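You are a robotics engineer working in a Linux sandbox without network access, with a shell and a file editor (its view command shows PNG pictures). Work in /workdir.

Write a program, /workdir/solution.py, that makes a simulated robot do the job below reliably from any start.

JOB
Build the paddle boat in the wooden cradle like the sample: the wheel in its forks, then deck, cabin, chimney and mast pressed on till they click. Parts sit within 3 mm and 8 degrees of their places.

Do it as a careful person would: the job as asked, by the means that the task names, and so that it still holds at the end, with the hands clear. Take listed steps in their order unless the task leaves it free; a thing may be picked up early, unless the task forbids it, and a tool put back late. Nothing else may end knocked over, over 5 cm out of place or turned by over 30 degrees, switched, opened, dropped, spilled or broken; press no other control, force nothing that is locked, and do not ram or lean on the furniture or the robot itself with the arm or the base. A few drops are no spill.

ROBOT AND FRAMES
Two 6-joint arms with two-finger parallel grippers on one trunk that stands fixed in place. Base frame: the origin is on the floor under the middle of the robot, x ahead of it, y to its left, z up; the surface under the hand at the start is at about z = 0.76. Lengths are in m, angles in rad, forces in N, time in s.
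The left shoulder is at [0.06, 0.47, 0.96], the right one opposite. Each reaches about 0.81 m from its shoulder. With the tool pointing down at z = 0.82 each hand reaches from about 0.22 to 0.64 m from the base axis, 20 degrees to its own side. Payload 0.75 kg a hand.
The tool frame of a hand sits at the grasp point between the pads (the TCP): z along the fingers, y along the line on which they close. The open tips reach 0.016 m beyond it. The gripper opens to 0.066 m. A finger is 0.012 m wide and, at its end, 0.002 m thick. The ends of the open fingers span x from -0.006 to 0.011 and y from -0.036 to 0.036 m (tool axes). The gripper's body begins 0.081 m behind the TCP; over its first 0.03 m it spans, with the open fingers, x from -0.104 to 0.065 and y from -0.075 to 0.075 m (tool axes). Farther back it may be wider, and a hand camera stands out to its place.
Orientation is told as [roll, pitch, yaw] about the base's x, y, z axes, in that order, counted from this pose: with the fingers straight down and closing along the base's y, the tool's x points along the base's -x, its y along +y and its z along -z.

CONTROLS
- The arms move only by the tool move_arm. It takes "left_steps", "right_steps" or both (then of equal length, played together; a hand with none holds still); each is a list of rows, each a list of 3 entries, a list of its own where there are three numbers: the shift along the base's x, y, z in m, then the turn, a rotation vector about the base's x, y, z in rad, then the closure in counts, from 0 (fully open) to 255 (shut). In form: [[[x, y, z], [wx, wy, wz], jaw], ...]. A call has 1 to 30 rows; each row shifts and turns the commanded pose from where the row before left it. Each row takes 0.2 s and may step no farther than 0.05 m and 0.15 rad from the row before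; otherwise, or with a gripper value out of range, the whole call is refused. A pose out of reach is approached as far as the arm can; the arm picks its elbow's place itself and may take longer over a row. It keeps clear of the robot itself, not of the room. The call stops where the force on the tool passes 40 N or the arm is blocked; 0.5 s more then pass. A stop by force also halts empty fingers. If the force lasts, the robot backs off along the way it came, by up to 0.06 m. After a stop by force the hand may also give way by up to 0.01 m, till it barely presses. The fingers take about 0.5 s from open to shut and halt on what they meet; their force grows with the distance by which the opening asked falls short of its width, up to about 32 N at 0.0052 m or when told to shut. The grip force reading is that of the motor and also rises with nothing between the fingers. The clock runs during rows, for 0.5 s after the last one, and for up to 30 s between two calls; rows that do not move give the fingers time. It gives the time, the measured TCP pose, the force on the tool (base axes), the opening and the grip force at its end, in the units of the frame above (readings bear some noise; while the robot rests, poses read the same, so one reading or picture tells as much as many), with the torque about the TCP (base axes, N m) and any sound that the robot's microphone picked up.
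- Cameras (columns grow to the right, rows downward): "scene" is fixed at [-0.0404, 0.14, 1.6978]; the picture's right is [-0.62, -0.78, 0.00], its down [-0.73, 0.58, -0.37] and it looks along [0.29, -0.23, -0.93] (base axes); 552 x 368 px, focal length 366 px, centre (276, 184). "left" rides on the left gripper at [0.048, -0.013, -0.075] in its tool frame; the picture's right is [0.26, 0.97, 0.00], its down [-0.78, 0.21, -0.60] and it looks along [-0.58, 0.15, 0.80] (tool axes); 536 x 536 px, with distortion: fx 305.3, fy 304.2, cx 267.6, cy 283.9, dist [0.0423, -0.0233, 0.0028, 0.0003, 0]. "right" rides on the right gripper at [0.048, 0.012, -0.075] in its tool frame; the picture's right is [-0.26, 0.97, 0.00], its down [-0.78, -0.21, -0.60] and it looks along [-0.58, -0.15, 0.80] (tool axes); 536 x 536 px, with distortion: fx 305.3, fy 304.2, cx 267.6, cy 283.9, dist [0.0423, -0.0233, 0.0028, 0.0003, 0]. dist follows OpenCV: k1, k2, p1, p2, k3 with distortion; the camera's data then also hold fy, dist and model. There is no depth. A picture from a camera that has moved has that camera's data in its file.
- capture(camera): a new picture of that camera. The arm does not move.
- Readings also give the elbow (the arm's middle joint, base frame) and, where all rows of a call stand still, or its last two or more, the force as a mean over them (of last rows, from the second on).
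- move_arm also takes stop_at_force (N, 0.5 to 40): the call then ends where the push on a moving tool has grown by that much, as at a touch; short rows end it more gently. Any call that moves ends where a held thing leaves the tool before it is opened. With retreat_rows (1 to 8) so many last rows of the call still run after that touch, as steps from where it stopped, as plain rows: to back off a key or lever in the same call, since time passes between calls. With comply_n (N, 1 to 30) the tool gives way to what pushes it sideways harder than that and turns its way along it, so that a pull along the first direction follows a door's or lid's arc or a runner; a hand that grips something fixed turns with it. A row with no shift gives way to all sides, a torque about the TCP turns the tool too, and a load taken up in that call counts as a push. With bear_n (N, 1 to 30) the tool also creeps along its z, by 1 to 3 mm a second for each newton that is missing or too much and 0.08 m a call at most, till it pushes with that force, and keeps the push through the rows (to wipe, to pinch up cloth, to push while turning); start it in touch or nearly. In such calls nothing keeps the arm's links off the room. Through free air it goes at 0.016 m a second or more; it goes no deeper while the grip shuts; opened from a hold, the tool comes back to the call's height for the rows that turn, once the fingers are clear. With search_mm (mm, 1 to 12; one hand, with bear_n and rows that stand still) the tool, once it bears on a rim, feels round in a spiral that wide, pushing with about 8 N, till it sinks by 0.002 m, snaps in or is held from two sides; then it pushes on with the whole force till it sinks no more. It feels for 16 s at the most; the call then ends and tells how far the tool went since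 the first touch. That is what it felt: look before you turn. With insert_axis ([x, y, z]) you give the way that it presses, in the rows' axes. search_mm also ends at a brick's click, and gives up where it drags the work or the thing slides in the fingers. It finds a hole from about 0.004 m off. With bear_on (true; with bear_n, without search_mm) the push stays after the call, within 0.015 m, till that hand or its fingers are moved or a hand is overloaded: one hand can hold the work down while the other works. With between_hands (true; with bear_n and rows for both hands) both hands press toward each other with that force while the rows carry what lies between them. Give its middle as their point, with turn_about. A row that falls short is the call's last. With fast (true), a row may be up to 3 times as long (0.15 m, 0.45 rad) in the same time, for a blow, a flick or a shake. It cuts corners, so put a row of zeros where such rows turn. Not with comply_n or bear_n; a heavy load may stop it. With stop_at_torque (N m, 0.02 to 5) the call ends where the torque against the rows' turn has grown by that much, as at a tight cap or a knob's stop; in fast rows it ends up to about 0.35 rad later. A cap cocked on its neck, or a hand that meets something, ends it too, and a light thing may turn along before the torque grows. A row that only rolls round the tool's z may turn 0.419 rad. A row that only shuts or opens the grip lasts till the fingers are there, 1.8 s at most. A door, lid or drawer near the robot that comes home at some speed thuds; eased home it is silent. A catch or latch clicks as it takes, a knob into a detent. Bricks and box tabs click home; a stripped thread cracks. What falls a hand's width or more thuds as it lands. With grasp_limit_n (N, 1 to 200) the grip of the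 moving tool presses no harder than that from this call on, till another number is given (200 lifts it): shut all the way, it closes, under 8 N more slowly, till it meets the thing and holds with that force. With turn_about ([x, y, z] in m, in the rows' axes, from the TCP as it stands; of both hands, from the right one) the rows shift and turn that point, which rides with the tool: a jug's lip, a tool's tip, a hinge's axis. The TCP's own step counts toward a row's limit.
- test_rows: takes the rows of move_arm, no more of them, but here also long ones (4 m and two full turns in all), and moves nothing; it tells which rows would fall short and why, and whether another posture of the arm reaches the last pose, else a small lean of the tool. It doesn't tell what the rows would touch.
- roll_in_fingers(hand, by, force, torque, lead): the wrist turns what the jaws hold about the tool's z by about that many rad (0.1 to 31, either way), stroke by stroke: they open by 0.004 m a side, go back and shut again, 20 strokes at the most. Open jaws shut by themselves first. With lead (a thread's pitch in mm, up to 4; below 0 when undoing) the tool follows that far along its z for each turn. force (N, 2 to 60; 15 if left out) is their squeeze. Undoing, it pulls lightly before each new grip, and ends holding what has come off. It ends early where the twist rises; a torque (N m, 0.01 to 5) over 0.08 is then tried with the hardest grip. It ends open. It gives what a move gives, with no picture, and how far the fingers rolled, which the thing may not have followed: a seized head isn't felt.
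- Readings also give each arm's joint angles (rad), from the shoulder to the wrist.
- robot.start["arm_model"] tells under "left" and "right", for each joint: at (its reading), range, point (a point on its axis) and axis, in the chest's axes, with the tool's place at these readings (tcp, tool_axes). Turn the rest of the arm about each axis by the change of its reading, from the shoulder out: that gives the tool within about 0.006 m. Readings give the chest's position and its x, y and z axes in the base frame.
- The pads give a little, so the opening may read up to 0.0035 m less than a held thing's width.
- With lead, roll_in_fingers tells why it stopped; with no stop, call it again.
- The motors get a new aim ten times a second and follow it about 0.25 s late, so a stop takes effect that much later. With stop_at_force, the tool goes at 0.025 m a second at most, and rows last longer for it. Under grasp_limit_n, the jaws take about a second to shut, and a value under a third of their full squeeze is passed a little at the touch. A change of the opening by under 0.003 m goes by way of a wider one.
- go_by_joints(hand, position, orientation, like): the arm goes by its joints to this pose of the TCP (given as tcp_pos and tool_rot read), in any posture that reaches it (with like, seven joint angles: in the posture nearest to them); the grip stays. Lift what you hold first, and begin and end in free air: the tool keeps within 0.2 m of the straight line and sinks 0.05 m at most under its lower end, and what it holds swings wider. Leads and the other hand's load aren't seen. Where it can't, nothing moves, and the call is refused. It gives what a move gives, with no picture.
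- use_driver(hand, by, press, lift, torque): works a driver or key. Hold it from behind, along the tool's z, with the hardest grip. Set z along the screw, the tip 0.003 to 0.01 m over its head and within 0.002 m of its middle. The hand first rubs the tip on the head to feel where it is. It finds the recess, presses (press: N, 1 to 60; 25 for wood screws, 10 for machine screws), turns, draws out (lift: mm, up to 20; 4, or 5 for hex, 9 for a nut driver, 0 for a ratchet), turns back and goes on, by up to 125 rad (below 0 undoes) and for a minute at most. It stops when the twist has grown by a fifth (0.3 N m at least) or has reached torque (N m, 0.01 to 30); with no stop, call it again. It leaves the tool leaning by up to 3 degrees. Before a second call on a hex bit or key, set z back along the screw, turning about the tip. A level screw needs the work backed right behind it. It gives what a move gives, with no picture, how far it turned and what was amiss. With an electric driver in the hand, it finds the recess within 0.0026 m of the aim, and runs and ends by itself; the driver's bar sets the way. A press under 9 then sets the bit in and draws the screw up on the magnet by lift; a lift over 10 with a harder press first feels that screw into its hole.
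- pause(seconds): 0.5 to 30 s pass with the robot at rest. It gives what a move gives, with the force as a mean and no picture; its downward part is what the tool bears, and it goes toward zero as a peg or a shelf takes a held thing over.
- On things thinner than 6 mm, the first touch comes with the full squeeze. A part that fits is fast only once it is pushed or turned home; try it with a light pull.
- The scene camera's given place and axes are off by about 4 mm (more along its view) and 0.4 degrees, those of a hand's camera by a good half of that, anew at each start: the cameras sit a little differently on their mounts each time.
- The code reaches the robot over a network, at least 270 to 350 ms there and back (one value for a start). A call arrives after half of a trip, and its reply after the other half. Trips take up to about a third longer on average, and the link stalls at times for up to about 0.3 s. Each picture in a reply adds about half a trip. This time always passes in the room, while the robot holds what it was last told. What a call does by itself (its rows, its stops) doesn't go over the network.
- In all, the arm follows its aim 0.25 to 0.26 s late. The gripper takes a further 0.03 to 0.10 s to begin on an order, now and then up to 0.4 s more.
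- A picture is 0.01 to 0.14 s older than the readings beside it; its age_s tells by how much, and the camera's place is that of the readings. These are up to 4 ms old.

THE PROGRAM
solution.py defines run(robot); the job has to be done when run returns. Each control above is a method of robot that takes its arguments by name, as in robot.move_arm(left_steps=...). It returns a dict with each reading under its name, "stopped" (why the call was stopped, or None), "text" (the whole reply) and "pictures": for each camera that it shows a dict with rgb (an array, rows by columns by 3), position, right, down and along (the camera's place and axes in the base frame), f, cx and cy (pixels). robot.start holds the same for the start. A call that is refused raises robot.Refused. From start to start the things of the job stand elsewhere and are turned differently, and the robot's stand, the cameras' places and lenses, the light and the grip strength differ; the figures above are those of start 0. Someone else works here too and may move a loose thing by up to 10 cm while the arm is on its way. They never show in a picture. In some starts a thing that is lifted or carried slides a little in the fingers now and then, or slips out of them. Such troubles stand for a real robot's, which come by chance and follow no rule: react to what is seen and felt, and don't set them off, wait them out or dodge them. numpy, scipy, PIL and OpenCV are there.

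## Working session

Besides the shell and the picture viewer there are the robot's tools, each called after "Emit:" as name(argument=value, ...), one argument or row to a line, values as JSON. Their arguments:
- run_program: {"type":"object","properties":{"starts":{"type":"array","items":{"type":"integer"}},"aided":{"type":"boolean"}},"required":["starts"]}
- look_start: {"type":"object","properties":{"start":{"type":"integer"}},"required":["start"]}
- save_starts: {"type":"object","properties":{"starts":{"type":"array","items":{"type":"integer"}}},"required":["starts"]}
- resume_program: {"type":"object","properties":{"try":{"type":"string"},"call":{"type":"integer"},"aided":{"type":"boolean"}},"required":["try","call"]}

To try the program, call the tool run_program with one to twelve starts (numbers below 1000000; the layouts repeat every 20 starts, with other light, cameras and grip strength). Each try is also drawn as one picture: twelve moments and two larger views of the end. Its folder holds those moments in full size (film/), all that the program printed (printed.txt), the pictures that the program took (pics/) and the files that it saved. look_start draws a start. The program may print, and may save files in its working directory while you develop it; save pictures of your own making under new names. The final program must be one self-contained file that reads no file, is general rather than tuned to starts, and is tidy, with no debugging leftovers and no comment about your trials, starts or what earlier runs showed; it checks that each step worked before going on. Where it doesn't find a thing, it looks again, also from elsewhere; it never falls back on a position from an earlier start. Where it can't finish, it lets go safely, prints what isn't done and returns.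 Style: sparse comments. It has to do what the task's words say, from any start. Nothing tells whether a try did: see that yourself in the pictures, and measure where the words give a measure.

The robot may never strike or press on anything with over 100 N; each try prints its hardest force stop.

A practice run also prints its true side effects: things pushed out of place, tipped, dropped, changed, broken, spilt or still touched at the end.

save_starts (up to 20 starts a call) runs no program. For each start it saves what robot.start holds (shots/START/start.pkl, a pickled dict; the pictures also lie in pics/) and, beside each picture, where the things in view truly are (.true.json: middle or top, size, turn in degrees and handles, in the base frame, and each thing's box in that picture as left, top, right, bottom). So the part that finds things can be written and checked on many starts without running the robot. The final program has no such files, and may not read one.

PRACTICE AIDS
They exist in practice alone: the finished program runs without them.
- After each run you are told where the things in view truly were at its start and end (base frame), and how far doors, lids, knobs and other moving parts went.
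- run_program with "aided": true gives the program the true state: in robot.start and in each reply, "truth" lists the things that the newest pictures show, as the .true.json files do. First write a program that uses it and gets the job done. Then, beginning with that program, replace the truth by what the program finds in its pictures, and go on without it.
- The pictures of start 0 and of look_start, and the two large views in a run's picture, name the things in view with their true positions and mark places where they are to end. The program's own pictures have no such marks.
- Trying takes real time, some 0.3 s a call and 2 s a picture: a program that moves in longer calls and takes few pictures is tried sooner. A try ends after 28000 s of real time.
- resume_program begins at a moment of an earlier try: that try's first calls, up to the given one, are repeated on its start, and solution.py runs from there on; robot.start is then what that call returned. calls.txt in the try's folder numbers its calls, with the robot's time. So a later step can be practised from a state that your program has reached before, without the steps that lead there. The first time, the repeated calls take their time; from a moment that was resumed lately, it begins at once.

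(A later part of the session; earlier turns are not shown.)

```bash
cd /workdir; cat src/d_arm.py
```

```text
# ---------------------------------------------------------------- the arms

JOINTS = [0, 1, 3, 4, 5, 6]
DOWNWARD = np.diag([-1.0, 1.0, -1.0])
TIPS = shift(3.2, 0, 16.3)
# A joint comes to rest short of its command by its play, and gives way to the arm's weight.
PLAY = np.array([0.0027, 0.0185, 0.0075, 0.0023, 0.0032, 0.003])
SAG = np.array([0.0, 0.0225, 0.009, 0.14, 0.035, 0.0])
STIFFNESS = np.array([500.0, 500, 500, 100, 100, 100])
RUN_UP = np.array([0.008, 0.025, 0.015, 0.01, 0.01, 0.012])
LIFT = np.array([0.0, -1.0, 0.0, 0.0, 1.0, 0.0])


class Trouble(Exception):
    """A step did not work; the job goes on from what is then seen."""


class Link:
    """The robot, with its latest readings."""

    def __init__(self, robot):
        self.robot, self.reading = robot, robot.start
        self.clicks = 0

    def call(self, control, **arguments):
        try:
            self.reading = getattr(self.robot, control)(**arguments)
        except self.robot.Refused as why:
            raise Trouble(f"the robot refused a move: {why}")
        self.clicks += "click" in self.reading["text"].lower()
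        return self.reading

    def picture(self, camera):
        return self.robot.capture(camera=camera)["pictures"][camera]


def jaw_counts(width):
    return int(np.clip(round(255 * (1 - width / 66)), 0, 255))


def attitude(yaw, lean=0.0):
    """The hand's turn: pointing down, leant away from its camera, then turned about the vertical."""
    return rot_z(yaw) @ rot_y(-lean) @ DOWNWARD


class Arm:
    def __init__(self, link, side):
        self.link, self.side = link, side
        start = link.robot.start
        model = start["arm_model"][side]
        chest = pose(np.array(start["chest axes"]).T, 1000 * np.array(start["chest position"]))
        self.at = np.array(model["at"])[JOINTS]
        self.limits = np.array(model["range"])[JOINTS] + [0.12, -0.12]
        self.limits[2, 0], self.limits[4, 0] = 0.3, 0.3
        self.points = apply(chest, 1000 * np.array(model["point"])[JOINTS])
        self.axes = unit(np.array(model["axis"])[JOINTS] @ chest[:3, :3].T)
        u, _, vt = np.linalg.svd(np.array(model["tool_axes"]).T)
        self.tcp = chest @ pose(u @ vt, 1000 * np.array(model["tcp"]))
        self.shoulder = self.points[1]
        self.wrist = apply(inv(self.tcp), self.points[4])
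        self.offsets, self.tool = np.zeros(6), TIPS
        self.mount = inv(self.tcp @ TIPS) @ View(start["pictures"][side]).pose
        self.sign = np.sign(self.shoulder[1])
        self.aim, self.jaw = self.q, 0
        self.held, self.grip = None, None

    @property
    def q(self):
        return np.array(self.link.reading[self.side + "_joint angles"])[JOINTS]

    @property
    def width(self):
        return 1000 * self.link.reading[self.side + "_gripper_width"]

    def chain(self, q):
        """The TCP's pose and the joints' axes and places at these angles."""
        R, p = np.eye(3), np.zeros(3)
        axes, points = np.zeros((6, 3)), np.zeros((6, 3))
        for k in range(6):
            axes[k], points[k] = R @ self.axes[k], R @ self.points[k] + p
            R = R @ rot(self.axes[k] * (q[k] - self.at[k]))
            p = points[k] - R @ self.points[k]
        return pose(R, p) @ self.tcp, axes, points

    def hand(self, q=None):
        """Where the fingertips truly are at these readings."""
        return self.chain((self.q if q is None else q) + self.offsets)[0] @ self.tool

    def jacobian(self, q, point):
        _, axes, points = self.chain(q + self.offsets)
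        return np.c_[np.cross(axes, point - points), axes].T

    def solve(self, H):
        """The readings at which the hand is at H, with the elbow up, or None."""
        T = H @ inv(self.tool)
        a, d = self.axes, np.zeros(6)
        upper, fore = self.points[2] - self.shoulder, self.points[4] - self.points[2]
        goal = apply(T, self.wrist) - self.shoulder
        bend = (goal @ goal - upper @ upper - fore @ fore) / (2 * norm(upper) * norm(fore))
        if abs(bend) > 1:
            return None
        d[0] = turn_about(a[0], upper + fore, goal)
        d[2] = np.arccos(bend) - turn_about(a[2], upper, fore)
        R1, R3 = rot(a[0] * d[0]), rot(a[2] * d[2])
        d[1] = turn_about(a[1], upper + R3 @ fore, R1.T @ goal)
        M = (R1 @ rot(a[1] * d[1]) @ R3).T @ T[:3, :3] @ self.tcp[:3, :3].T
        d[4] = np.arccos(np.clip(a[3] @ M @ a[5], -1, 1)) - turn_about(a[4], a[3], a[5])
        R5 = rot(a[4] * d[4])
        d[3] = turn_about(a[3], R5 @ a[5], M @ a[5])
        d[5] = turn_about(a[5], a[4], (rot(a[3] * d[3]) @ R5).T @ M @ a[4])
        q = wrap(self.at + d - self.offsets)
        return q if self.allows(q) else None

    def allows(self, q, margin=0.0):
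        return bool(((q > self.limits[:, 0] + margin) & (q < self.limits[:, 1] - margin)).all())

    def strain(self, q):
        """How awkward a posture is."""
        return float((max(0, 0.9 - q[2]) / 0.45) ** 2 + (max(0, 0.7 - q[4]) / 0.35) ** 2
                     + (max(0, q[4] - 1.9) / 0.2) ** 2 + (q[3] / 2.2) ** 2 + (q[5] / 2.7) ** 6)

    def sag(self, q):
        T, axes, points = self.chain(q)
        masses = ((points[2], 2, 0.9), (points[4], 4, 0.9), (apply(T, (0, 0, -110)), 6, 1.0))
        return SAG * [sum(m * cross(p - points[k], UP) @ axes[k] for p, last, m in masses if k < last) / 1000
                      for k in range(6)]

    def send(self, aims, **options):
        """Plays commanded joint angles, a row or more for each."""
        rows, last = [], self.chain(self.aim)[0]
        for a, b in zip([self.aim] + aims, aims):
            step = gap(self.chain(b)[0], last)
            n = int(max(norm(step[:3]) / 46, norm(step[3:]) / 0.138)) + 1
            for k in range(1, n + 1):
                T = self.chain(a + (b - a) * k / n)[0]
                step, last = gap(T, last), T
                rows.append([(step[:3] / 1000).tolist(), step[3:].tolist(), self.jaw])
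        for k in range(0, len(rows), 30):
            reply = self.link.call("move_arm", **{self.side + "_steps": rows[k:k + 30]}, **options)
            if reply["stopped"]:
                self.aim = self.q
                raise Trouble("the arm was stopped: " + reply["stopped"])
        self.aim = aims[-1]

    def follow(self, path, trust=1.0):
        """Moves through these readings, leading each joint by its play. Learns from where the joints end."""
        last, aims, way = self.q, [], np.zeros(6)
        for q in path:
            way = np.clip(way + (q - last) / 0.0006, -1, 1)
            aims.append(q + self.sag(q) + PLAY * way)
            last = q
        self.send(aims + aims[-1:])
        lead = self.aim - self.q - self.sag(self.q)
        likely = np.where(np.abs(way) == 1, PLAY * way, np.clip(lead, -PLAY, PLAY))
        self.aim = self.aim + trust * (likely - lead)

    def eased(self, a, b, speed):
        """Readings from a to b along which the hand starts and ends gently; speed in mm a row."""
        steps = [gap(self.hand(a + (b - a) * (k + 1) / 4), self.hand(a + (b - a) * k / 4)) for k in range(4)]
        n = int(1.25 * 4 * max(max(norm(s[:3]) / speed, norm(s[3:]) / 0.135) for s in steps)) + 1
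        t = np.arange(1, n + 1) / n
        return [a + (b - a) * s for s in 0.5 * t + 0.5 * (3 * t * t - 2 * t ** 3)]

    def line(self, H, speed=12.0, trust=1.0):
        """Moves the hand straight to H."""
        here = self.hand()
        step = gap(H, here)
        n = int(max(norm(step[:3]) / speed, norm(step[3:]) / 0.1)) + 1
        self.follow([self.reach(nudged(here, step * k / n)) for k in range(1, n + 1)], trust)

    def creep(self, goal, joints):
        """Brings some joints to the goal with a run-up, since they stick over short steps."""
        q = self.q
        moving = np.isin(np.arange(6), joints)
        goal = np.where(moving, goal, q)
        way = np.where((goal >= q) | np.isin(np.arange(6), (1, 2)), 1, -1)
        start = goal - way * np.maximum(RUN_UP, way * (goal - q)) * moving
        self.follow([start] * 2 * bool(norm(start - q) > 1e-9) + [start + (goal - start) * s for s in (0.4, 0.75, 1)], 0.6)

    def trim(self, H, point, firm, joints):
        """The readings that bring the hand nearest to H by these joints alone, and the miss that is left."""
        q, P = self.q, shift(*point)
        for _ in range(2):
            here = self.hand(q) @ P
            J, r = self.jacobian(q, here[:3, 3])[:, joints], gap(H @ P, here)
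            d = np.linalg.solve(J.T @ firm @ J, J.T @ firm @ r)
            q[joints] += d
        r = r - J @ d
        return q, float(np.sqrt(r @ firm @ r))

    def poise(self, H, point, firm, above):
        """Brings the hand to rest above H, so that the shoulder alone lowers it to there, as finely as firm says."""
        for attempt in range(9):
            if self.trim(H, point, firm, [1])[1] < 1 + 0.1 * attempt:
                return
            q, left = self.trim(H, point, firm, [1, 3, 4, 5])
            if left < 0.75 + 0.05 * attempt:
                self.creep(q, [k for k in (3, 4, 5) if abs(q[k] - self.q[k]) > 0.0008])
            else:
                q = self.reach(H)
                q[1] += above / self.jacobian(q, H[:3, 3])[2, 1]
                self.creep(q, range(6))

    def reach(self, H):
        q = self.solve(H)
        if q is None:
            raise Trouble("the place is out of reach")
        return q

    def push(self, point, force):
        """The aims that make a point of the hand, as it stands, bear down with this force."""
        q = self.q
        torque = -force * self.jacobian(q, apply(self.hand(), point))[2] / 1000
        return q + self.sag(q) + torque / STIFFNESS + PLAY * np.clip(torque / STIFFNESS / PLAY, -1, 1)

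    def relax(self):
        self.send([self.q + self.sag(self.q)] * 2)

    def set_jaw(self, width):
        self.jaw = jaw_counts(width)
        self.send([self.aim] * 5)

    def view(self, picture=None):
        view = View(picture or self.link.picture(self.side))
        view.arm, view.q, view.opening = self, self.q, self.width
        return self.place_view(view)

    def place_view(self, view):
        view.pose = self.hand(view.q) @ self.mount
        view.blind = grown(view.paint(finger_solids(view.opening), self.hand(view.q)), 3)
        return view

    def fit_mount(self, views):
        """Finds the camera's place on the hand from the outline of the fingers."""
        mount, firm = self.mount, firmness(2.5, 0.15)
        for reaches in ((25, 18, 12), (8, 5, 3, 2)):
            info, pull = np.zeros((6, 6)), np.zeros(6)
            for view in views:
                bare = copy.copy(view)
                bare.pose, bare.blind = mount, np.zeros_like(view.blind)
                camera = pose(None, mount[:3, 3])
                fingers = joined([(Shape(finger_solids(view.opening)), inv(camera))], 1.5)
                fit = Fit([bare], fingers, camera, firm, reaches)
                if fit.share > 0.4:
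                    info += fit.info
                    pull += fit.info @ gap(fit.pose, camera)
            d = np.linalg.solve(info + firm, pull)
            mount = nudged(mount, -d)
        self.mount = mount
```

```bash
cd /workdir; cat src/e_world.py
```

```text
# ---------------------------------------------------------------- what is where

WORK_AREA = np.array([[170.0, -470], [700, 600]])
OFFSETS = np.diag((np.array([2.0, 1.0, 1.0, 3.5, 2.0, 3.0]) * DEG) ** -2)
SLIPS = [(0, 0, 0), (0, 5, 0), (0, 0, 9), (0, 0, -9), (5, 0, 0), (-5, 0, 0), (0, 0, 20), (0, 0, -20), (0, 10, 0)]
CELL = 4.0
BERTH = Shape([box(-92, 92, -40, 40, 0, 60, WOOD)], step=8)
CAMERA_NOISE = np.linalg.inv(firmness(0.25, 0.08))


class Stay:
    """A spell in which a thing keeps still, with what the hands' cameras saw of it."""

    def __init__(self, T, firm):
        self.pose, self.anchor, self.firm, self.sights = T, T, firm, []


class World:
    def __init__(self, link, arms):
        self.link, self.arms = link, arms
        self.parts = make_parts()
        self.hull, self.wheel, self.deck, self.cabin, self.chimney, self.mast = self.parts
        self.cradle = Thing("cradle", cradle_shape(), [WOOD], spins=2)
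        self.rack = Thing("rack", rack_shape(), [WOOD], spins=2)
        self.sample = Thing("sample", sample_shape(self.parts), [p.colours[0] for p in self.parts])
        self.things = [self.sample, self.cradle, self.rack] + self.parts
        self.boat, self.stays = None, []
        self.feet, self.table = np.zeros((0, 2)), None

    def placed(self, but=()):
        return [t for t in self.things if t.pose is not None and t not in but]

    def home(self, part):
        return (self.boat or self.cradle).pose @ part.home

    # -------- calibration

    def begin_stay(self, thing, T):
        """Notes that the thing now keeps still at about T; if it lies flat, its height and tilt are known."""
        firm = firmness(30, 20)
        for R, level in itertools.product(thing.rests, (TABLE, TABLE + PLATE)):
            flat = thing.resting(turn_onto(T[:3, :3] @ R[2], UP) @ T[:3, :3], *thing.middle(T)[:2], level)
            off = gap(flat, T)
            if np.abs(R[2]).max() > 0.9999 and abs(off[2]) < 2 and norm(off[3:]) < 3 * DEG:
                T, firm = flat, firmness((30, 30, 0.6), (0.3, 0.3, 20))
                break
        thing.pose, thing.stay = T, Stay(T, firm)
        self.stays.append(thing.stay)

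    def note(self, thing, view, fit):
        axes = both_ways(view.pose)
        seen = inv(view.pose) @ fit.pose
        spread = np.linalg.inv(0.4 * axes.T @ fit.info @ axes + firmness(50, 30))
        noise = lever(seen[:3, 3]) @ CAMERA_NOISE @ lever(seen[:3, 3]).T
        if thing.round:
            spread[3:, 3:] += np.outer(seen[:3, 2], seen[:3, 2])
        thing.stay.sights.append((view.arm, view.q, seen, np.linalg.inv(spread + noise)))

    def adjust(self, rounds=3):
        """Finds the joints' offsets and the things' poses that agree best with all that was seen."""
        stays = [s for s in self.stays if s.sights]
        for turn in range(rounds):
            n = 24 + 6 * len(stays)
            H, g = np.zeros((n, n)), np.zeros(n)

            def add(index, J, weight, r):
                H[np.ix_(index, index)] += J.T @ weight @ J
                g[index] += J.T @ weight @ r

            for k, arm in enumerate(self.arms):
                J = arm.jacobian(arm.at, arm.tcp[:3, 3])[:3] / 10
                add(12 * k + np.arange(6), np.eye(6), OFFSETS + J.T @ J, arm.offsets)
                add(12 * k + np.arange(6, 12), np.eye(6), firmness(0.7, 0.15), gap(inv(TIPS) @ arm.tool, np.eye(4)))
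            for k, stay in enumerate(stays):
                own = 24 + 6 * k + np.arange(6)
                add(own, np.eye(6), stay.firm, gap(stay.pose, stay.anchor))
                for arm, q, seen, weight in stay.sights:
                    hand = arm.hand(q)
                    T, axes = hand @ arm.mount @ seen, both_ways(hand @ arm.mount)
                    r, weight = gap(T, stay.pose), axes @ weight @ axes.T
                    J = np.c_[arm.jacobian(q, T[:3, 3]), lever(T[:3, 3] - hand[:3, 3]) @ both_ways(hand), -np.eye(6)]
                    doubt = 1 + (r @ weight @ r / 25 if turn >= rounds - 3 else 0)
                    add(np.r_[12 * self.arms.index(arm) + np.arange(12), own], J, weight / doubt, r)
            d = -np.linalg.solve(H, g)
            for k, arm in enumerate(self.arms):
                arm.offsets = arm.offsets + d[12 * k:12 * k + 6]
                arm.tool = arm.tool @ nudged(np.eye(4), d[12 * k + 6:12 * k + 12])
            for k, stay in enumerate(stays):
                stay.pose = nudged(stay.pose, d[24 + 6 * k:30 + 6 * k])
        for thing in self.things + [self.boat]:
            if thing and thing.stay:
                thing.pose = thing.stay.pose
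        self.move_with_boat()

    def calibrate(self, arm, views):
        """Finds the cradle in each view, however far the arm is from its readings, and then the arm's offsets."""
        cradle, pairs = self.cradle, []
        for view in views:
            starts = [cradle.pose] + [T for _, T in self.candidates(view, cradle, cradle.middle(), 80)[:1]]
            starts = [T @ S for T in starts for S in cradle.twins]
            fits = [Fit([view], cradle.shape, T, firmness(20, 4), (30, 22, 15, 10, 7, 5, 3, 2)) for T in starts]
            ends = [[f for f in fits if (f.pose[:3, 0] @ cradle.pose[:3, 0] > 0) == same] for same in (True, False)]
            pairs.append([max(end, key=lambda f: f.share + f.inner) for end in ends])
        pairs = [(view, pair) for view, pair in zip(views, pairs) if max(f.share for f in pair) > 0.5]
        if len(pairs) < 3:
            return False
        k = 0
        if cradle.stay is None:
            k = int(sum(b.share + b.inner - a.share - a.inner for _, (a, b) in pairs) > 0)
            self.begin_stay(cradle, cradle.pose @ cradle.twins[k])
        before = list(cradle.stay.sights)
        for view, pair in pairs:
            self.note(cradle, view, pair[k])
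        self.adjust(6)
        cradle.stay.sights = before
        good = [self.refit(cradle, arm.place_view(view), adjust=False) is not None for view in views]
        self.adjust()
        return sum(good) >= 3

    # -------- seeing

    def in_front(self, thing):
        """The shapes that may hide a thing, with their poses."""
        own = [p for p in self.parts if thing is self.boat and p.in_place and p is not self.wheel]
        others = [(t.shape, t.pose) for t in self.placed(own + [thing]) if t.stay or t.in_place or t is self.sample]
        return others + [(a.held.shape, a.hand() @ a.grip) for a in self.arms if a.held not in (None, thing)]

    def hidden(self, view, thing):
        """The pixels that tell nothing about a thing: fingers, arms, and other things of its colours."""
        own = sum(view.likeness(c) for c in thing.colours) > 0.5
        dark = (view.likeness(BLACK) > 0.5) & (view.blind == 0)
        if BLACK in thing.colours:
            r = 13 * view.pixels_per_mm(view.on_level([view.centre], TABLE + 38)[0])
            dark = grown(grown(~dark, r) == 0, r + 2) > 0
        out = (view.blind > 0) | dark
        for other in self.placed([thing]):
            labels = view.paint(other.shape.solids, other.pose)
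            margin = (4 if other.stay else 8) * view.pixels_per_mm(other.middle())
            out |= grown(np.isin(labels, np.add(thing.colours, 1)), min(margin, 25)) > 0
            if other is self.sample or other.in_place:
                out |= (labels > 0) & ~own
        return out

    def candidates(self, view, thing, near=None, within=60.0):
        """Scored poses for the thing in one view, best first."""
        hidden, out = self.hidden(view, thing), []
        for point, seed in blobs(view, thing, hidden, TABLE + 10):
            if not ((point[:2] > WORK_AREA[0]) & (point[:2] < WORK_AREA[1])).all():
                continue
            if near is None or norm(point[:2] - near[:2]) < within:
                levels = [TABLE]
                if self.cradle.pose is not None and thing in self.parts:
                    local = apply(inv(self.cradle.pose), point)
                    levels += [TABLE + PLATE] * bool(abs(local[0]) < 110 and abs(local[1]) < 55)
                for level in levels:
                    out += guesses(view, thing, point, seed, hidden, level, 2 if near is None else None)
        return sorted(out, key=lambda t: -t[0])

    def likely_poses(self, thing, views):
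        """Rough poses for the thing, the one that most views agree on first."""
        least = 0.25 if thing in self.parts else 0.4
        groups = [[(s, T, thing.middle(T)) for s, T in self.candidates(view, thing) if s > least] for view in views]

        def support(candidate):
            return candidate[0] + sum(max([s for s, _, p in group if norm(p - candidate[2]) < 22], default=0)
                                      for group in groups)

        out = []
        for _, T, p in sorted(sum(groups, []), key=support, reverse=True):
            if all(norm(p - thing.middle(S)) > 45 for S in out):
                out.append(T)
        return out

    def locate_roughly(self, thing, views):
        thing.pose, thing.stay = next(iter(self.likely_poses(thing, views)), None), None

    def scene(self):
        """A picture from the fixed camera, which is placed by the cradle once that is known."""
        for arm in self.arms:
            self.park(arm)
        return self.place_scene(View(self.link.picture("scene")))

    def place_scene(self, view):
        cradle = self.cradle
        if cradle.stay:
            for _, T in self.candidates(view, cradle, cradle.middle(), 70)[:1]:
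                start = shift(*(cradle.middle(T) - cradle.middle())) @ cradle.pose
                fit = Fit([view], cradle.shape, start, firmness((8, 8, 2), (0.1, 0.1, 0.5)), (4, 3, 2))
                if fit.share > 0.5:
                    view.pose = cradle.pose @ inv(fit.pose) @ view.pose
        return view

    def agreement(self, view, thing, T):
        """How well the thing at T covers its colour in the view, and the share of it that is in sight."""
        if apply(inv(view.pose), thing.middle(T))[2] < 30 or not view.within(view.pixels(thing.middle(T)), -60):
            return 0.0, 0.0
        return Patch(view, thing, thing.middle(T), self.hidden(view, thing)).overlap(T)

    def identify(self, thing, views, within=60.0):
        """Finds how the thing lies from close views of where it is thought to be."""
        near = thing.middle()
        starts = [T for view in views for _, T in self.candidates(view, thing, near, within)[:7]]
        others, best, tried = self.in_front(thing), None, []
        for T in starts:
            if any(self.alike(thing, T, S, 3, 10) for S in tried):
                continue
            tried.append(T)
            fit = Fit(views, thing.shape, T, firmness(5, 12 if thing is self.mast else 5), (10, 7, 5, 3, 2), others)
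            cover = [self.agreement(view, thing, fit.pose) for view in views]
            overlap = sum(a * b for a, b in cover) / max(sum(b for _, b in cover), 0.3)
            score = fit.share + overlap + 0.3 * fit.inner
            if fit.count > 20 and fit.share > 0.5 and overlap > 0.5 and (best is None or score > best[0]):
                best = score, fit.pose
        if best is None:
            return False
        self.begin_stay(thing, best[1])
        for view in views:
            self.refit(thing, view, adjust=False)
        self.adjust()
        return bool(thing.stay.sights)

    @staticmethod
    def alike(thing, A, B, mm, degrees):
        if thing.round:
            ends = angle_between(A[:3, 2], B[:3, 2])
            turn = min(ends, np.pi - ends) if thing.name == "wheel" else ends
        else:
            turn = min(norm(gap(A @ S, B)[3:]) for S in thing.twins)
        return norm(thing.middle(A) - thing.middle(B)) < mm and turn < degrees * DEG

    def refit(self, thing, view, adjust=True, reaches=(6, 4, 3, 2)):
        """Measures a still thing anew. Gives its pose as it is for the hand just now, or None if it is not there."""
        fit = Fit([view], thing.shape, thing.pose, firmness(3, 3), reaches, self.in_front(thing))
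        if fit.count < 14 or fit.share < 0.55:
            return None
        self.note(thing, view, fit)
        if not adjust:
            return fit.pose
        back = inv(view.pose)
        self.adjust(2)
        view.arm.place_view(view)
        info = 0.4 * fit.info
        off = gap(view.pose @ back @ fit.pose, thing.pose)
        return nudged(thing.pose, np.linalg.solve(info + firmness(0.4, 0.3), info @ off))

    def grow_boat(self, T):
        """Makes one thing of the parts that are fitted; it is at about T."""
        firm = [p for p in self.parts if p.in_place and p is not self.wheel]
        self.boat = Thing("boat", joined([(p.shape, p.home) for p in firm]), [p.colours[0] for p in firm])
        self.boat.pose, self.boat.stay = T, Stay(T, firmness((0.8, 0.8, 0.3), (0.4, 0.3, 0.6)))
        self.stays.append(self.boat.stay)
        self.move_with_boat()

    def move_with_boat(self):
        for part in self.parts:
            if part.in_place:
                part.pose, part.stay = self.boat.pose @ part.home, None

    def measure_grip(self, arm, view):
        """Finds how the part sits in the fingers. Tells whether it is there."""
        part, hand = arm.held, arm.hand(view.q)
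        axes, others = both_ways(hand), self.in_front(part)
        fits = []
        for x, z, degrees in SLIPS:
            T = hand @ shift(x, 0, z) @ pose(rot_y(degrees * DEG)) @ arm.grip
            about_tips = axes.T @ lever(hand[:3, 3] - T[:3, 3])
            firm = about_tips.T @ firmness((3, 1, 3), (2.5, 5, 2.5)) @ about_tips
            fits.append(Fit([view], part.shape, T, firm, (16, 11, 7, 5, 3, 2), others))
            if fits[-1].share > 0.8:
                break
        fit = max(fits, key=lambda f: f.share)
        if fit.share < 0.55 or fit.count < 14:
            return False
        arm.grip = inv(hand) @ fit.pose
        return True

    # -------- room

    def room(self, shape, T, but=()):
        """The gap between a shape at T and the things on the table."""
        return min([distance(shape, T, t.shape, t.pose) for t in self.placed(but)], default=30.0)

    def on_cradle(self, part):
        """Whether a loose part lies where the boat is to be built."""
        if part.pose is None or part.in_place:
            return False
        return distance(part.shape, part.pose, BERTH, self.cradle.pose) < 1

    def note_table(self, views):
        """Maps the bare table: what is pale in the views and lies among the things that stand on it."""
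        size = ((WORK_AREA[1] - WORK_AREA[0]) / CELL).astype(int)
        cells = np.stack(np.meshgrid(*map(np.arange, size), indexing="ij"), -1)
        ground = np.dstack([WORK_AREA[0] + CELL * cells, np.full(size, TABLE)])
        pale, seen = np.zeros(size), np.zeros(size)
        for view in views:
            uv = view.pixels(ground)
            free = view.within(uv) & (sample(view.blind, uv) == 0)
            hsv = sample(view.hsv, uv)
            pale += free & (hsv[..., 1] < 0.22) & (hsv[..., 2] > 0.4)
            seen += free
        feet = np.concatenate([apply(t.pose, t.shape.corners) for t in self.placed()])
        self.feet = np.r_[self.feet, feet[:, 1::-1]]
        among, known = np.zeros(size, np.uint8), np.zeros(size, np.uint8)
        cv2.fillConvexPoly(among, cv2.convexHull(((self.feet - WORK_AREA[0, ::-1]) / CELL).astype(np.int32)), 1)
        for thing in self.placed():
            corners = (apply(thing.pose, thing.shape.corners)[:, :2] - WORK_AREA[0]) / CELL
            cv2.fillConvexPoly(known, cv2.convexHull(corners[:, ::-1].astype(np.int32)), 1)
        bare = cv2.medianBlur(((pale > 0.4 * seen) | (grown(known, 12 / CELL) > 0)).astype(np.uint8), 5)
        self.table = cv2.distanceTransform(bare & grown(among, 10 / CELL), cv2.DIST_L2, 3) * CELL

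    def is_bare(self, part, T):
        cells = ((apply(T, part.shape.corners)[:, :2] - WORK_AREA[0]) / CELL).astype(int)
        cells = np.clip(cells, 0, np.subtract(self.table.shape, 1))
        return self.table[cells[:, 0], cells[:, 1]].min() > 8 and self.room(part.shape, T, [part]) > 12

    def bare_spots(self, part):
        """Places for the part's middle on the bare table, each with the room there is round it."""
        out, least = [], min(part.shape.high - part.shape.low) / 2 + 14
        others = self.placed([part])
        for x, y in itertools.product(*(np.arange(*WORK_AREA[:, k], 25.0) for k in (0, 1))):
            spare = self.table[tuple((((x, y) - WORK_AREA[0]) / CELL).astype(int))]
            for t in others if spare > least else ():
                local = apply(inv(t.pose), (x, y, TABLE + 8))
                spare = min(spare, norm(local - np.clip(local, t.shape.low, t.shape.high)))
            if spare > least:
                out.append((x, y, spare - least))
        return out

    def gaps(self, arm, H, opening, but=()):
        """The gaps from the hand at H, with what it holds, to the things and the other hand, and to the table."""
        shapes = [(hand_shape(round(opening)), H)] + ([(arm.held.shape, H @ arm.grip)] if arm.held else [])
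        other = self.other(arm)
        theirs = [(hand_shape(round(other.width)), other.hand())]
        theirs += [(other.held.shape, other.hand() @ other.grip)] if other.held else []
        least = min(min([self.room(s, T, but)] + [distance(s, T, *o) for o in theirs]) for s, T in shapes)
        return least, min(apply(T, s.corners)[:, 2].min() for s, T in shapes) - TABLE

    def other(self, arm):
        return self.arms[1 - self.arms.index(arm)]

    def route(self, arm, goal, opening):
        """Readings through which the arm gets to the goal with room to spare, as low as it can."""
        def spare(q):
            things, table = self.gaps(arm, arm.hand(q), opening)
            return min(things, table - 18)

        start = arm.q
        ends = [(arm.hand(q)[:3, 3], spare(q) - 1.5) for q in (start, goal)]

        def clear(a, b):
            step = gap(arm.hand(a), arm.hand(b))
            n = int(norm(step[:3]) / 18 + norm(step[3:]) / 0.15) + 2
            for k in sorted(range(1, n + 1), key=lambda k: abs(k - n / 2)):
                q = a + (b - a) * k / n
                tip = arm.hand(q)[:3, 3]
                if spare(q) < min([17] + [least + 0.25 * norm(tip - p) for p, least in ends]):
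                    return False
            return True

        lifts = (0, 0.06, 0.12, 0.2, 0.3, 0.42)
        ups = [[q + k * LIFT for k in lifts if k == 0 or arm.allows(q + k * LIFT)] for q in (start, goal)]
        for a, b in sorted(itertools.product(*ups), key=lambda ab: -ab[0][1] - ab[1][1]):
            legs = [(start, a), (a, b), (b, goal)]
            if clear(a, b) and all(clear(*leg) for leg in legs[::2] if norm(leg[0] - leg[1]) > 1e-6):
                return [leg for leg in legs if norm(leg[0] - leg[1]) > 1e-6]
        return None

    def travel(self, arm, H, opening=None):
        goal = arm.solve(H)
        legs = None if goal is None else self.route(arm, goal, max(arm.width, opening or 0))
        if legs is None:
            raise Trouble("there is no free way for the hand")
        if opening is not None:
            arm.jaw = jaw_counts(opening)
        arm.follow([q for a, b in legs for q in arm.eased(a, b, 30 if arm.held else 40)] or [goal])

    def park(self, arm):
        H = pose(attitude(-0.5 * arm.sign), (300, 400 * arm.sign, TABLE + 230))
        if norm(arm.hand()[:3, 3] - H[:3, 3]) > 40:
            self.travel(arm, H, None if arm.held else 66)

    def viewpoint(self, arm, point, reach, before=(), but=(), spread=False):
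        """A pose from which the hand's camera sees the point well, unlike the poses before."""
        ray = arm.mount[:3, :3] @ unit([0, -0.46, 1])
        facing = np.arctan2(*(point - arm.shoulder)[1::-1])
        found = []
        for turn, lean, far in itertools.product(range(-120, 121, 30), range(-30, 31, 15), (1, 1.25)):
            R = attitude(facing + turn * DEG, lean * DEG)
            H = pose(R, point - R @ (arm.mount[:3, 3] + ray * reach * far))
            q = arm.solve(H)
            if q is None or apply(H, (0, 0, -216))[2] < TABLE + 165:
                continue
            cost = 0.5 * arm.strain(q) + 0.15 * norm(q - arm.q) + 2 * (far - 1) + 0.3 * (1 + (R @ ray)[2]) / 0.2
            for B in before:
                cost += 3 * max(0, 1 - angle_between(R @ ray, B[:3, :3] @ ray) / (42 * DEG))
                cost += spread * 2 * max(0, 1 - norm(gap(H, B)[3:]) / (75 * DEG))
            found.append((cost, H))
        for _, H in sorted(found, key=lambda t: t[0]):
            eye = (H @ arm.mount)[:3, 3]
            blocked = any(t.shape.first_hit(apply(inv(t.pose), eye), apply(inv(t.pose), [point]), -8)[0][0] < 0.9
                          for t in self.placed(but) if t is self.sample or t.in_place)
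            things, table = self.gaps(arm, H, 66)
            if not blocked and things > 22 and table > 45:
                return H
        return None

    def views_of(self, arm, point, reach, count, but=(), spread=False, before=()):
        self.park(self.other(arm))
        poses, views = list(before), []
        for _ in range(count):
            H = self.viewpoint(arm, point, reach, poses, but, spread)
            if H is not None:
                self.travel(arm, H, 66)
                poses.append(H)
                views.append(arm.view())
        return views

    def nearest_arm(self, point):
        return min(self.arms, key=lambda a: norm(point - a.shoulder) + 1000 * (a.held is not None))
```

```bash
cd /workdir; cat src/f_plan.py src/g_job.py
```

```text
# ---------------------------------------------------------------- which hand holds a part how

BACK = 55.0
MOST_TILT = 43 * DEG
HANDOVER_COST, RELAY_COST = 4.0, 4.5


class Way:
    """An arm's grip on a part that is at T, to take it from there or to leave it there."""

    def __init__(self, arm, grip, T, twin, cost, final=False):
        self.arm, self.grip, self.pose, self.twin = arm, grip, T, twin
        self.cost, self.final = cost, final
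        self.hand = T @ twin @ grip.pose
        self.opening = None


class Plan:
    """A pick and an end; between them a meeting of the hands, if the end is the other arm's."""

    def __init__(self, cost, pick, end, meeting=None):
        self.cost, self.pick, self.end, self.meeting = cost, pick, end, meeting


class Planner:
    def __init__(self, world, part):
        self.world, self.part = world, part
        self.meetings = {}
        self.fittings = self.ways(world.home(part), [g for g in part.grips if g.fits], True)

    @staticmethod
    def effort(arm, H):
        """The strain of having the hand at H and backing away from there; None if it is out of reach."""
        angles = [arm.solve(T) for T in (H, H @ shift(z=-BACK), shift(z=40) @ H)]
        if any(q is None or not arm.allows(q, 0.06) for q in angles):
            return None
        return (arm.strain(angles[0]) + arm.strain(angles[1])) / 2

    def ways(self, T, grips, final=False, arms=None):
        out = []
        for twin, grip in itertools.product(self.part.twins, grips):
            H = T @ twin @ grip.pose
            tilt = np.arccos(np.clip(-H[2, 2], -1, 1))
            if tilt > MOST_TILT or abs(H[2, 1]) > 0.3:
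                continue
            for arm in arms or self.world.arms:
                effort = self.effort(arm, H)
                if effort is not None:
                    cost = grip.cost + effort + (tilt / DEG / (22 if final else 30)) ** 2 + (H[2, 1] / 0.12) ** 2
                    out.append(Way(arm, grip, T, twin, cost, final))
        return sorted(out, key=lambda way: way.cost)

    def has_room(self, way):
        """Chooses the opening for a way and adds the cost of a tight spot."""
        if way.opening is None:
            way.opening, best = 0, 99.0
            grip = way.grip
            narrow = min(round(grip.width + 11), 66)
            for opening, cost in ((narrow, 0),) if way.final else ((round(grip.opening), 0), (narrow, 0.5)):
                hand = hand_shape(opening)
                but = [self.part] + [t for t in self.world.parts if way.final and self.world.on_cradle(t)]
                if apply(way.hand, hand.corners)[:, 2].min() < TABLE or self.world.room(hand, way.hand, but) <= 0:
                    continue
                room = min(self.world.room(hand, shift(z=4) @ way.hand @ shift(z=-d), but) for d in (0, 12, 30, BACK))
                cost += 3 * max(0, 1 - room / 6) ** 2
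                if room > 0.8 and cost < best:
                    way.opening, best = opening, cost
            way.cost += best
        return way.opening > 0

    def meeting(self, giver, taker):
        """Where and how two hands can both hold the part: the cost, its pose and the twin for the taker."""
        key = (giver.arm, giver.grip, taker.grip)
        if key not in self.meetings:
            twins = self.part.twins[::max(len(self.part.twins) // 8, 1)]
            found = (self.meeting_place(giver, taker, twin) for twin in twins)
            self.meetings[key] = min((m for m in found if m), key=lambda m: m[0], default=None)
        return self.meetings[key]

    def meeting_place(self, giver, taker, twin):
        A, B = giver.grip.pose, twin @ taker.grip.pose
        first, second = hand_shape(round(giver.grip.width + 14)), hand_shape(round(taker.grip.opening))
        apart = min(distance(first, A, second, B @ shift(z=-d)) for d in (0, 15, 35))
        if angle_between(A[:3, 2], B[:3, 2]) < 75 * DEG or apart < 5:
            return None
        across = unit(A[:3, 2] - B[:3, 2]) * -giver.arm.sign
        up = -unit(A[:3, 2] + B[:3, 2] + 0.01 * A[:3, 0])
        up = unit(up - across * (up @ across))
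        level, middle, found = np.array([cross(across, up), across, up]), (A[:3, 3] + B[:3, 3]) / 2, []
        for yaw, roll, pitch in itertools.product((0, -30, 30), (0, -20, 20), range(-150, 181, 30)):
            R = rot_z(yaw * DEG) @ rot_x(roll * DEG) @ rot_y(pitch * DEG) @ level
            if max(R[2] @ A[:3, 2], R[2] @ B[:3, 2]) > 0.1:
                continue
            for x, height in itertools.product((0, 70), (95, 130, 170)):
                T = pose(R, (self.world.cradle.pose[0, 3] + x, 0, TABLE + height) - R @ middle)
                efforts = [self.effort(giver.arm, T @ A), self.effort(taker.arm, T @ B)]
                if None not in efforts:
                    found.append((sum(efforts) + height / 100 + 2 * max(0, 1 - apart / 12), T))
        for cost, T in sorted(found, key=lambda t: t[0]):
            shapes = [(first, T @ A), (second, T @ B), (second, T @ B @ shift(z=-BACK)), (self.part.shape, T)]
            if all(self.world.room(s, S, [self.part]) > 25 and apply(S, s.corners)[:, 2].min() > TABLE + 55
                   for s, S in shapes):
                return cost, T, twin
        return None

    def best(self, picks, ends, limit=40.0, handover=True):
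        """The cheapest plan from one of the picks to one of the ends."""
        best = None
        for pick in picks:
            for end in ends:
                if end.arm is pick.arm and end.grip is pick.grip and pick.cost + end.cost < limit:
                    if self.has_room(pick) and self.has_room(end) and pick.cost + end.cost < limit:
                        best = Plan(pick.cost + end.cost, pick, end)
                        limit = best.cost
        if handover and picks and ends and picks[0].cost + ends[0].cost + HANDOVER_COST < limit:
            givers, takers = self.shortlist(picks), self.shortlist(ends)
            pairs = [(a.cost + b.cost + HANDOVER_COST, a, b) for a in givers for b in takers if a.arm is not b.arm]
            for cost, pick, end in sorted(pairs, key=lambda t: t[0])[:60]:
                meeting = self.meeting(pick, end) if cost + 2 < limit else None
                if meeting and cost + meeting[0] < limit:
                    best = Plan(cost + meeting[0], pick, end, meeting[1:])
                    limit = best.cost
        return best

    def shortlist(self, ways):
        """For each arm, the best few ways with different grips that have room."""
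        out = {}
        for way in ways:
            key = (way.arm, way.grip)
            if key not in out and sum(arm is way.arm for arm, _ in out) < 8 and self.has_room(way):
                out[key] = way
        return list(out.values())

    def spots(self, avoid):
        """Poses in which the part can be laid on the bare table, the handiest first."""
        world, part, out = self.world, self.part, []
        rests = part.rests[:2 if part is world.mast else 1]
        for x, y, spare in world.bare_spots(part):
            turns = (0,) if part.round and part is not world.wheel else range(0, 360, 30)
            for R, degrees in itertools.product(rests, turns):
                T = part.resting(rot_z(degrees * DEG) @ R, x, y, TABLE)
                if avoid is None or not world.alike(part, T, avoid, 30, 25):
                    reach = max(norm(np.array([x, y]) - arm.shoulder[:2]) for arm in world.arms)
                    out.append((reach / 60 + 3 * max(0, 1 - spare / 40), T))
        out = [t for t in sorted(out, key=lambda t: t[0]) if world.is_bare(part, t[1])]
        return [T for _, T in out[:60]]

    def relay(self, picks, limit, avoid):
        """The cheapest plan that lays the part down where it can then be taken and fitted."""
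        best, found = None, []
        grips = list({way.grip for way in self.shortlist(picks)})
        for T in self.spots(avoid):
            onward = self.best(self.ways(T, self.part.grips), self.fittings, limit - RELAY_COST)
            if onward:
                found.append((onward.cost + RELAY_COST, T))
                plan = self.best(picks, self.ways(T, grips), limit - found[-1][0], handover=False)
                if plan:
                    best, limit = plan, plan.cost + found[-1][0]
        for cost, T in sorted(found, key=lambda t: t[0])[:0 if best else 4]:
            plan = self.best(picks, self.ways(T, self.part.grips), limit - cost)
            if plan:
                best, limit = plan, plan.cost + cost
        return best

    def plan(self, aside=False):
        """How to fit the part, or to bring it nearer to that; with aside, how to lay it out of the way."""
        picks = self.ways(self.part.pose, self.part.grips)
        plan = None if aside else self.best(picks, self.fittings)
        if plan is None or plan.cost > RELAY_COST + 2 + 6 * (plan.meeting is not None):
            plan = self.relay(picks, plan.cost if plan else 40.0, self.part.pose) or plan
        if plan is None:
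            raise Trouble(f"neither hand can get at the {self.part.name}")
        return plan


# ---------------------------------------------------------------- the job

# How far above its place a part begins to go in, how finely it is aimed (mm, tilt and turn in degrees).
ENTRY = {"hull": 8.0, "wheel": 10.0, "deck": 6.0, "cabin": 4.6, "chimney": 5.5, "mast": 5.5}
FINENESS = {"hull": (1.0, 1.5, 0.8), "wheel": (0.6, 2.0, 1.5), "deck": (0.6, 1.2, 0.6), "cabin": (0.5, 1.8, 1.5),
            "chimney": (0.4, 2.0, 6.0), "mast": (0.35, 1.8, 2.5)}


def fineness(mm, tilt, turn):
    return firmness((mm, mm, 0.1), (tilt, tilt, turn))


class Job:
    def __init__(self, robot):
        self.link = Link(robot)
        self.arms = [Arm(self.link, side) for side in ("left", "right")]
        self.world = World(self.link, self.arms)

    # -------- finding things

    def sweep(self, points):
        """Pictures from above these points of the table."""
        world, views = self.world, []
        for arm in self.arms:
            for point in points:
                if world.nearest_arm(np.r_[point, TABLE]) is arm:
                    views += world.views_of(arm, np.r_[point, TABLE], 310, 1)
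        return views

    def survey(self):
        world, pictures = self.world, self.link.robot.start["pictures"]
        first = [arm.view(pictures[arm.side]) for arm in self.arms]
        for arm, view in zip(self.arms, first):
            arm.fit_mount([view])
        scene = world.scene()
        for thing in world.things[:3]:
            world.locate_roughly(thing, [scene])
        views = self.sweep([(350, 300), (350, 80), (350, -280), (350, -80)])
        for arm, view in zip(self.arms, first):
            arm.fit_mount([view] + [v for v in views if v.arm is arm])
        for thing in world.things[:3]:
            if thing.pose is None:
                world.locate_roughly(thing, [v.arm.place_view(v) for v in views])
        if world.cradle.pose is None:
            raise Trouble("the cradle is nowhere to be seen")
        for arm in self.arms[::-1]:
            close = world.views_of(arm, world.cradle.middle(), 200, 5, spread=True)
            if not world.calibrate(arm, close):
                raise Trouble("the cradle cannot be measured")
            views += close[:2]
        views = [world.place_scene(scene)] + [v.arm.place_view(v) for v in views]
        for thing in (world.sample, world.rack):
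            world.locate_roughly(thing, views[:1])
        for thing in world.parts:
            world.locate_roughly(thing, views)
        world.note_table(views[:5])

    def inspect(self, part):
        """Looks closely at where the part is thought to be. Tells whether it is there."""
        world, middle = self.world, part.middle()
        views = world.views_of(world.nearest_arm(middle), middle, 135 + 0.8 * part.shape.radius, 2, [part])
        if not views or not world.identify(part, views):
            return False
        for other in world.placed([part]):
            if other.stay is None and not other.in_place and other is not world.sample:
                if distance(other.shape, other.pose, part.shape, part.pose) < 30:
                    world.identify(other, [v.arm.place_view(v) for v in views], 30)
        return True

    def find(self, part):
        world = self.world
        if part.pose is not None and self.inspect(part):
            return
        grid = list(itertools.product((280, 480), range(-330, 450, 150)))
        for look in (lambda: [world.scene()], lambda: self.sweep(grid)):
            part.pose, part.stay = None, None
            for T in world.likely_poses(part, look())[:3]:
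                part.pose = T
                if self.inspect(part):
                    return
        part.pose = None
        raise Trouble(f"the {part.name} is nowhere to be seen")

    # -------- handling

    def close_on(self, arm, part, T, grip):
        arm.set_jaw(0)
        if abs(arm.width - grip.width) > 3.5 + 0.05 * grip.width:
            raise Trouble(f"the fingers missed the {part.name}")
        off = inv(arm.hand()) @ T
        middle = apply(off, part.shape.middle)
        arm.held, arm.grip = part, off

    def check_grip(self, arm):
        view = arm.view()
        if not self.world.measure_grip(arm, view):
            raise Trouble(f"the {arm.held.name} is not in the fingers as it was")
        return view

    def pick(self, part, way):
        world, arm = self.world, way.arm
        world.park(world.other(arm))
        world.travel(arm, way.hand @ shift(z=-BACK), way.opening)
        T = world.refit(part, arm.view())
        if T is None or not world.alike(part, T, way.pose, 6, 10):
            raise Trouble(f"the {part.name} has moved")
        H = T @ way.twin @ way.grip.pose
        arm.line(shift(z=9) @ H)
        arm.poise(H, (0, 0, 0), fineness(0.9, 2.0, 2.0), 9)
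        arm.creep(arm.trim(H, (0, 0, 0), fineness(0.9, 2.0, 2.0), [1])[0], [1])
        self.close_on(arm, part, T, way.grip)
        part.pose, part.stay = None, None
        arm.line(shift(z=35) @ arm.hand())
        self.check_grip(arm)

    def let_go(self, arm, opening):
        part = arm.held
        arm.relax()
        part.pose = arm.hand() @ arm.grip
        arm.set_jaw(opening)
        arm.held = None
        arm.line(arm.hand() @ shift(z=-BACK), 10)

    def goal(self, arm, T, way):
        """The hand's pose that puts the part at T as it now sits in the fingers."""
        part = arm.held
        H = T @ way.twin @ inv(arm.grip)
        if part.round:
            axis = T[:3, 2]
            spin = rot(axis * (rotvec(way.hand[:3, :3] @ H[:3, :3].T) @ axis))
            H = pose(spin, T[:3, 3] - spin @ T[:3, 3]) @ H
        return H

    def lay_down(self, arm, way):
        world, part = self.world, arm.held
        world.travel(arm, shift(z=25) @ self.goal(arm, way.pose, way))
        self.check_grip(arm)
        H = self.goal(arm, way.pose, way)
        arm.line(shift(z=9) @ H)
        arm.poise(H, (0, 0, 0), fineness(3, 1.0, 4), 9)
        arm.follow([arm.trim(shift(z=z) @ H, (0, 0, 0), fineness(3, 1, 4), [1])[0] for z in (5, 2, 0, -1.5)], 0)
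        self.let_go(arm, way.opening)

    def hand_over(self, giver, way, T, twin):
        world, part, taker = self.world, giver.held, way.arm
        world.travel(giver, T @ inv(giver.grip))
        self.check_grip(giver)
        world.travel(taker, giver.hand() @ giver.grip @ twin @ way.grip.pose @ shift(z=-BACK), way.grip.opening)
        T = giver.hand() @ giver.grip
        for back in (BACK, 22):
            view = taker.view()
            others = [(hand_shape(round(giver.width)), giver.hand())]
            fit = Fit([view], part.shape, T, firmness(2.5, 0.7), (16, 11, 7, 5, 3, 2), others)
            if fit.share < 0.5 or fit.count < 14:
                raise Trouble(f"the {part.name} is not seen in the other hand")
            T = fit.pose
            H = T @ twin @ way.grip.pose
            taker.line(H @ shift(z=-22 if back == BACK else 0), 8)
        self.close_on(taker, part, T, way.grip)
        giver.set_jaw(giver.width + 14)
        giver.held = None
        giver.line(giver.hand() @ shift(z=-BACK))
        world.park(giver)
        self.check_grip(taker)

    def base(self, view):
        """The pose of the boat, or of the empty cradle, as the view shows it; None if too little of it is seen."""
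        world = self.world
        T = world.refit(world.cradle, view)
        return world.refit(world.boat, view) if world.boat else T

    def look_past(self, arm, H):
        """Measures the boat from beside the place, where a long part in the hand does not hide it."""
        world = self.world
        across = world.cradle.pose[:3, 1]
        beside = [shift(*(40 * UP + side * 62 * across)) @ H for side in (1, -1)]
        beside = [B for B in beside if arm.solve(B) is not None and world.gaps(arm, B, arm.width)[0] > 12]
        for B in sorted(beside, key=lambda B: arm.strain(arm.solve(B)) - world.gaps(arm, B, arm.width)[0] / 30):
            world.travel(arm, B)
            if self.base(self.check_grip(arm)) is not None:
                return

    def fit_on(self, arm, way):
        world, part = self.world, arm.held
        entry, firm = ENTRY[part.name], fineness(*FINENESS[part.name])
        long = part in (world.hull, world.deck)
        if long:
            self.look_past(arm, self.goal(arm, world.home(part), way))
        world.travel(arm, shift(z=entry + 16) @ self.goal(arm, world.home(part), way))
        for look in range(4):
            base = self.base(self.check_grip(arm))
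            if base is None and not long:
                raise Trouble("the boat is not where it was")
            base = (world.boat or world.cradle).pose if base is None else base
            H = self.goal(arm, base @ part.home, way)
            point = arm.grip[:3, 3] - (entry if part.name in ("chimney", "mast") else 0) * arm.grip[:3, 2]
            print("  look", round(arm.trim(shift(z=entry) @ H, point, firm, [1])[1], 1), len(LOG))
            if look and arm.trim(shift(z=entry) @ H, point, firm, [1])[1] < 1.5:
                break
            arm.poise(shift(z=entry) @ H, point, firm, 8)
        self.press(arm, H, point, firm, entry)
        world.pending = base
        self.let_go(arm, way.opening)

    def press(self, arm, H, point, firm, entry):
        part, clicks = arm.held, self.link.clicks
        path = [arm.trim(shift(z=entry + z) @ H, point, firm, [1])[0] for z in (4, 1, -1.5)]
        path += [arm.trim(shift(z=z) @ H, point, firm, [1, 3, 4, 5])[0] for z in np.linspace(entry - 3, -1.5, 3)]
        arm.follow(path, 0)
        print(part.name, "down", gap(arm.hand() @ shift(*point), H @ shift(*point))[:3], self.link.clicks - clicks)
        if part.name in ("hull", "wheel"):
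            return
        for force in (4, 8, 12, 16, 20, 25, 30):
            arm.send([arm.push(point, force)] * 3)
            print(part.name, force, gap(arm.hand() @ shift(*point), H @ shift(*point))[:3], self.link.reading[arm.side + "_force"], self.link.clicks - clicks)
            if self.link.clicks > clicks:
                print([l for l in self.link.reading["text"].split("\n") if "click" in l.lower()])
                break

    def check_fit(self, arm, part):
        world, view = self.world, arm.view()
        if part is world.hull:
            part.in_place = True
            world.grow_boat(world.pending)
            base = self.base(view)
            print("hull in cradle", gap(inv(world.cradle.pose) @ base, np.eye(4)) / [1, 1, 1, DEG, DEG, DEG])
            return
        part.pose = None
        world.grow_boat(world.boat.pose)
        base = self.base(view)
        fit = Fit([view], part.shape, base @ part.home, firmness(2, 3), (8, 5, 3, 2), world.in_front(part))
        print(part.name, "sits", gap(inv(base) @ fit.pose, part.home) / [1, 1, 1, DEG, DEG, DEG], fit.share)
        part.in_place = True
        world.grow_boat(base)

    def carry_out(self, part, plan):
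        print(part.name, plan.pick.arm.side, plan.end.arm.side, plan.end.final, round(plan.cost, 1))
        self.pick(part, plan.pick)
        if plan.meeting:
            self.hand_over(plan.pick.arm, plan.end, *plan.meeting)
        if plan.end.final:
            self.fit_on(plan.end.arm, plan.end)
            self.check_fit(plan.end.arm, part)
        else:
            self.lay_down(plan.end.arm, plan.end)

    def build(self):
        world = self.world
        self.survey()
        for part in world.parts[1:]:
            if part.pose is not None and distance(part.shape, part.pose, BERTH, world.cradle.pose) < 15:
                self.find(part)
                if world.on_cradle(part):
                    self.carry_out(part, Planner(world, part).plan(aside=True))
        for part in world.parts:
            while not part.in_place:
                self.find(part)
                self.carry_out(part, Planner(world, part).plan())
        for arm in self.arms:
            world.park(arm)


def run(robot):
    Job(robot).build()
```

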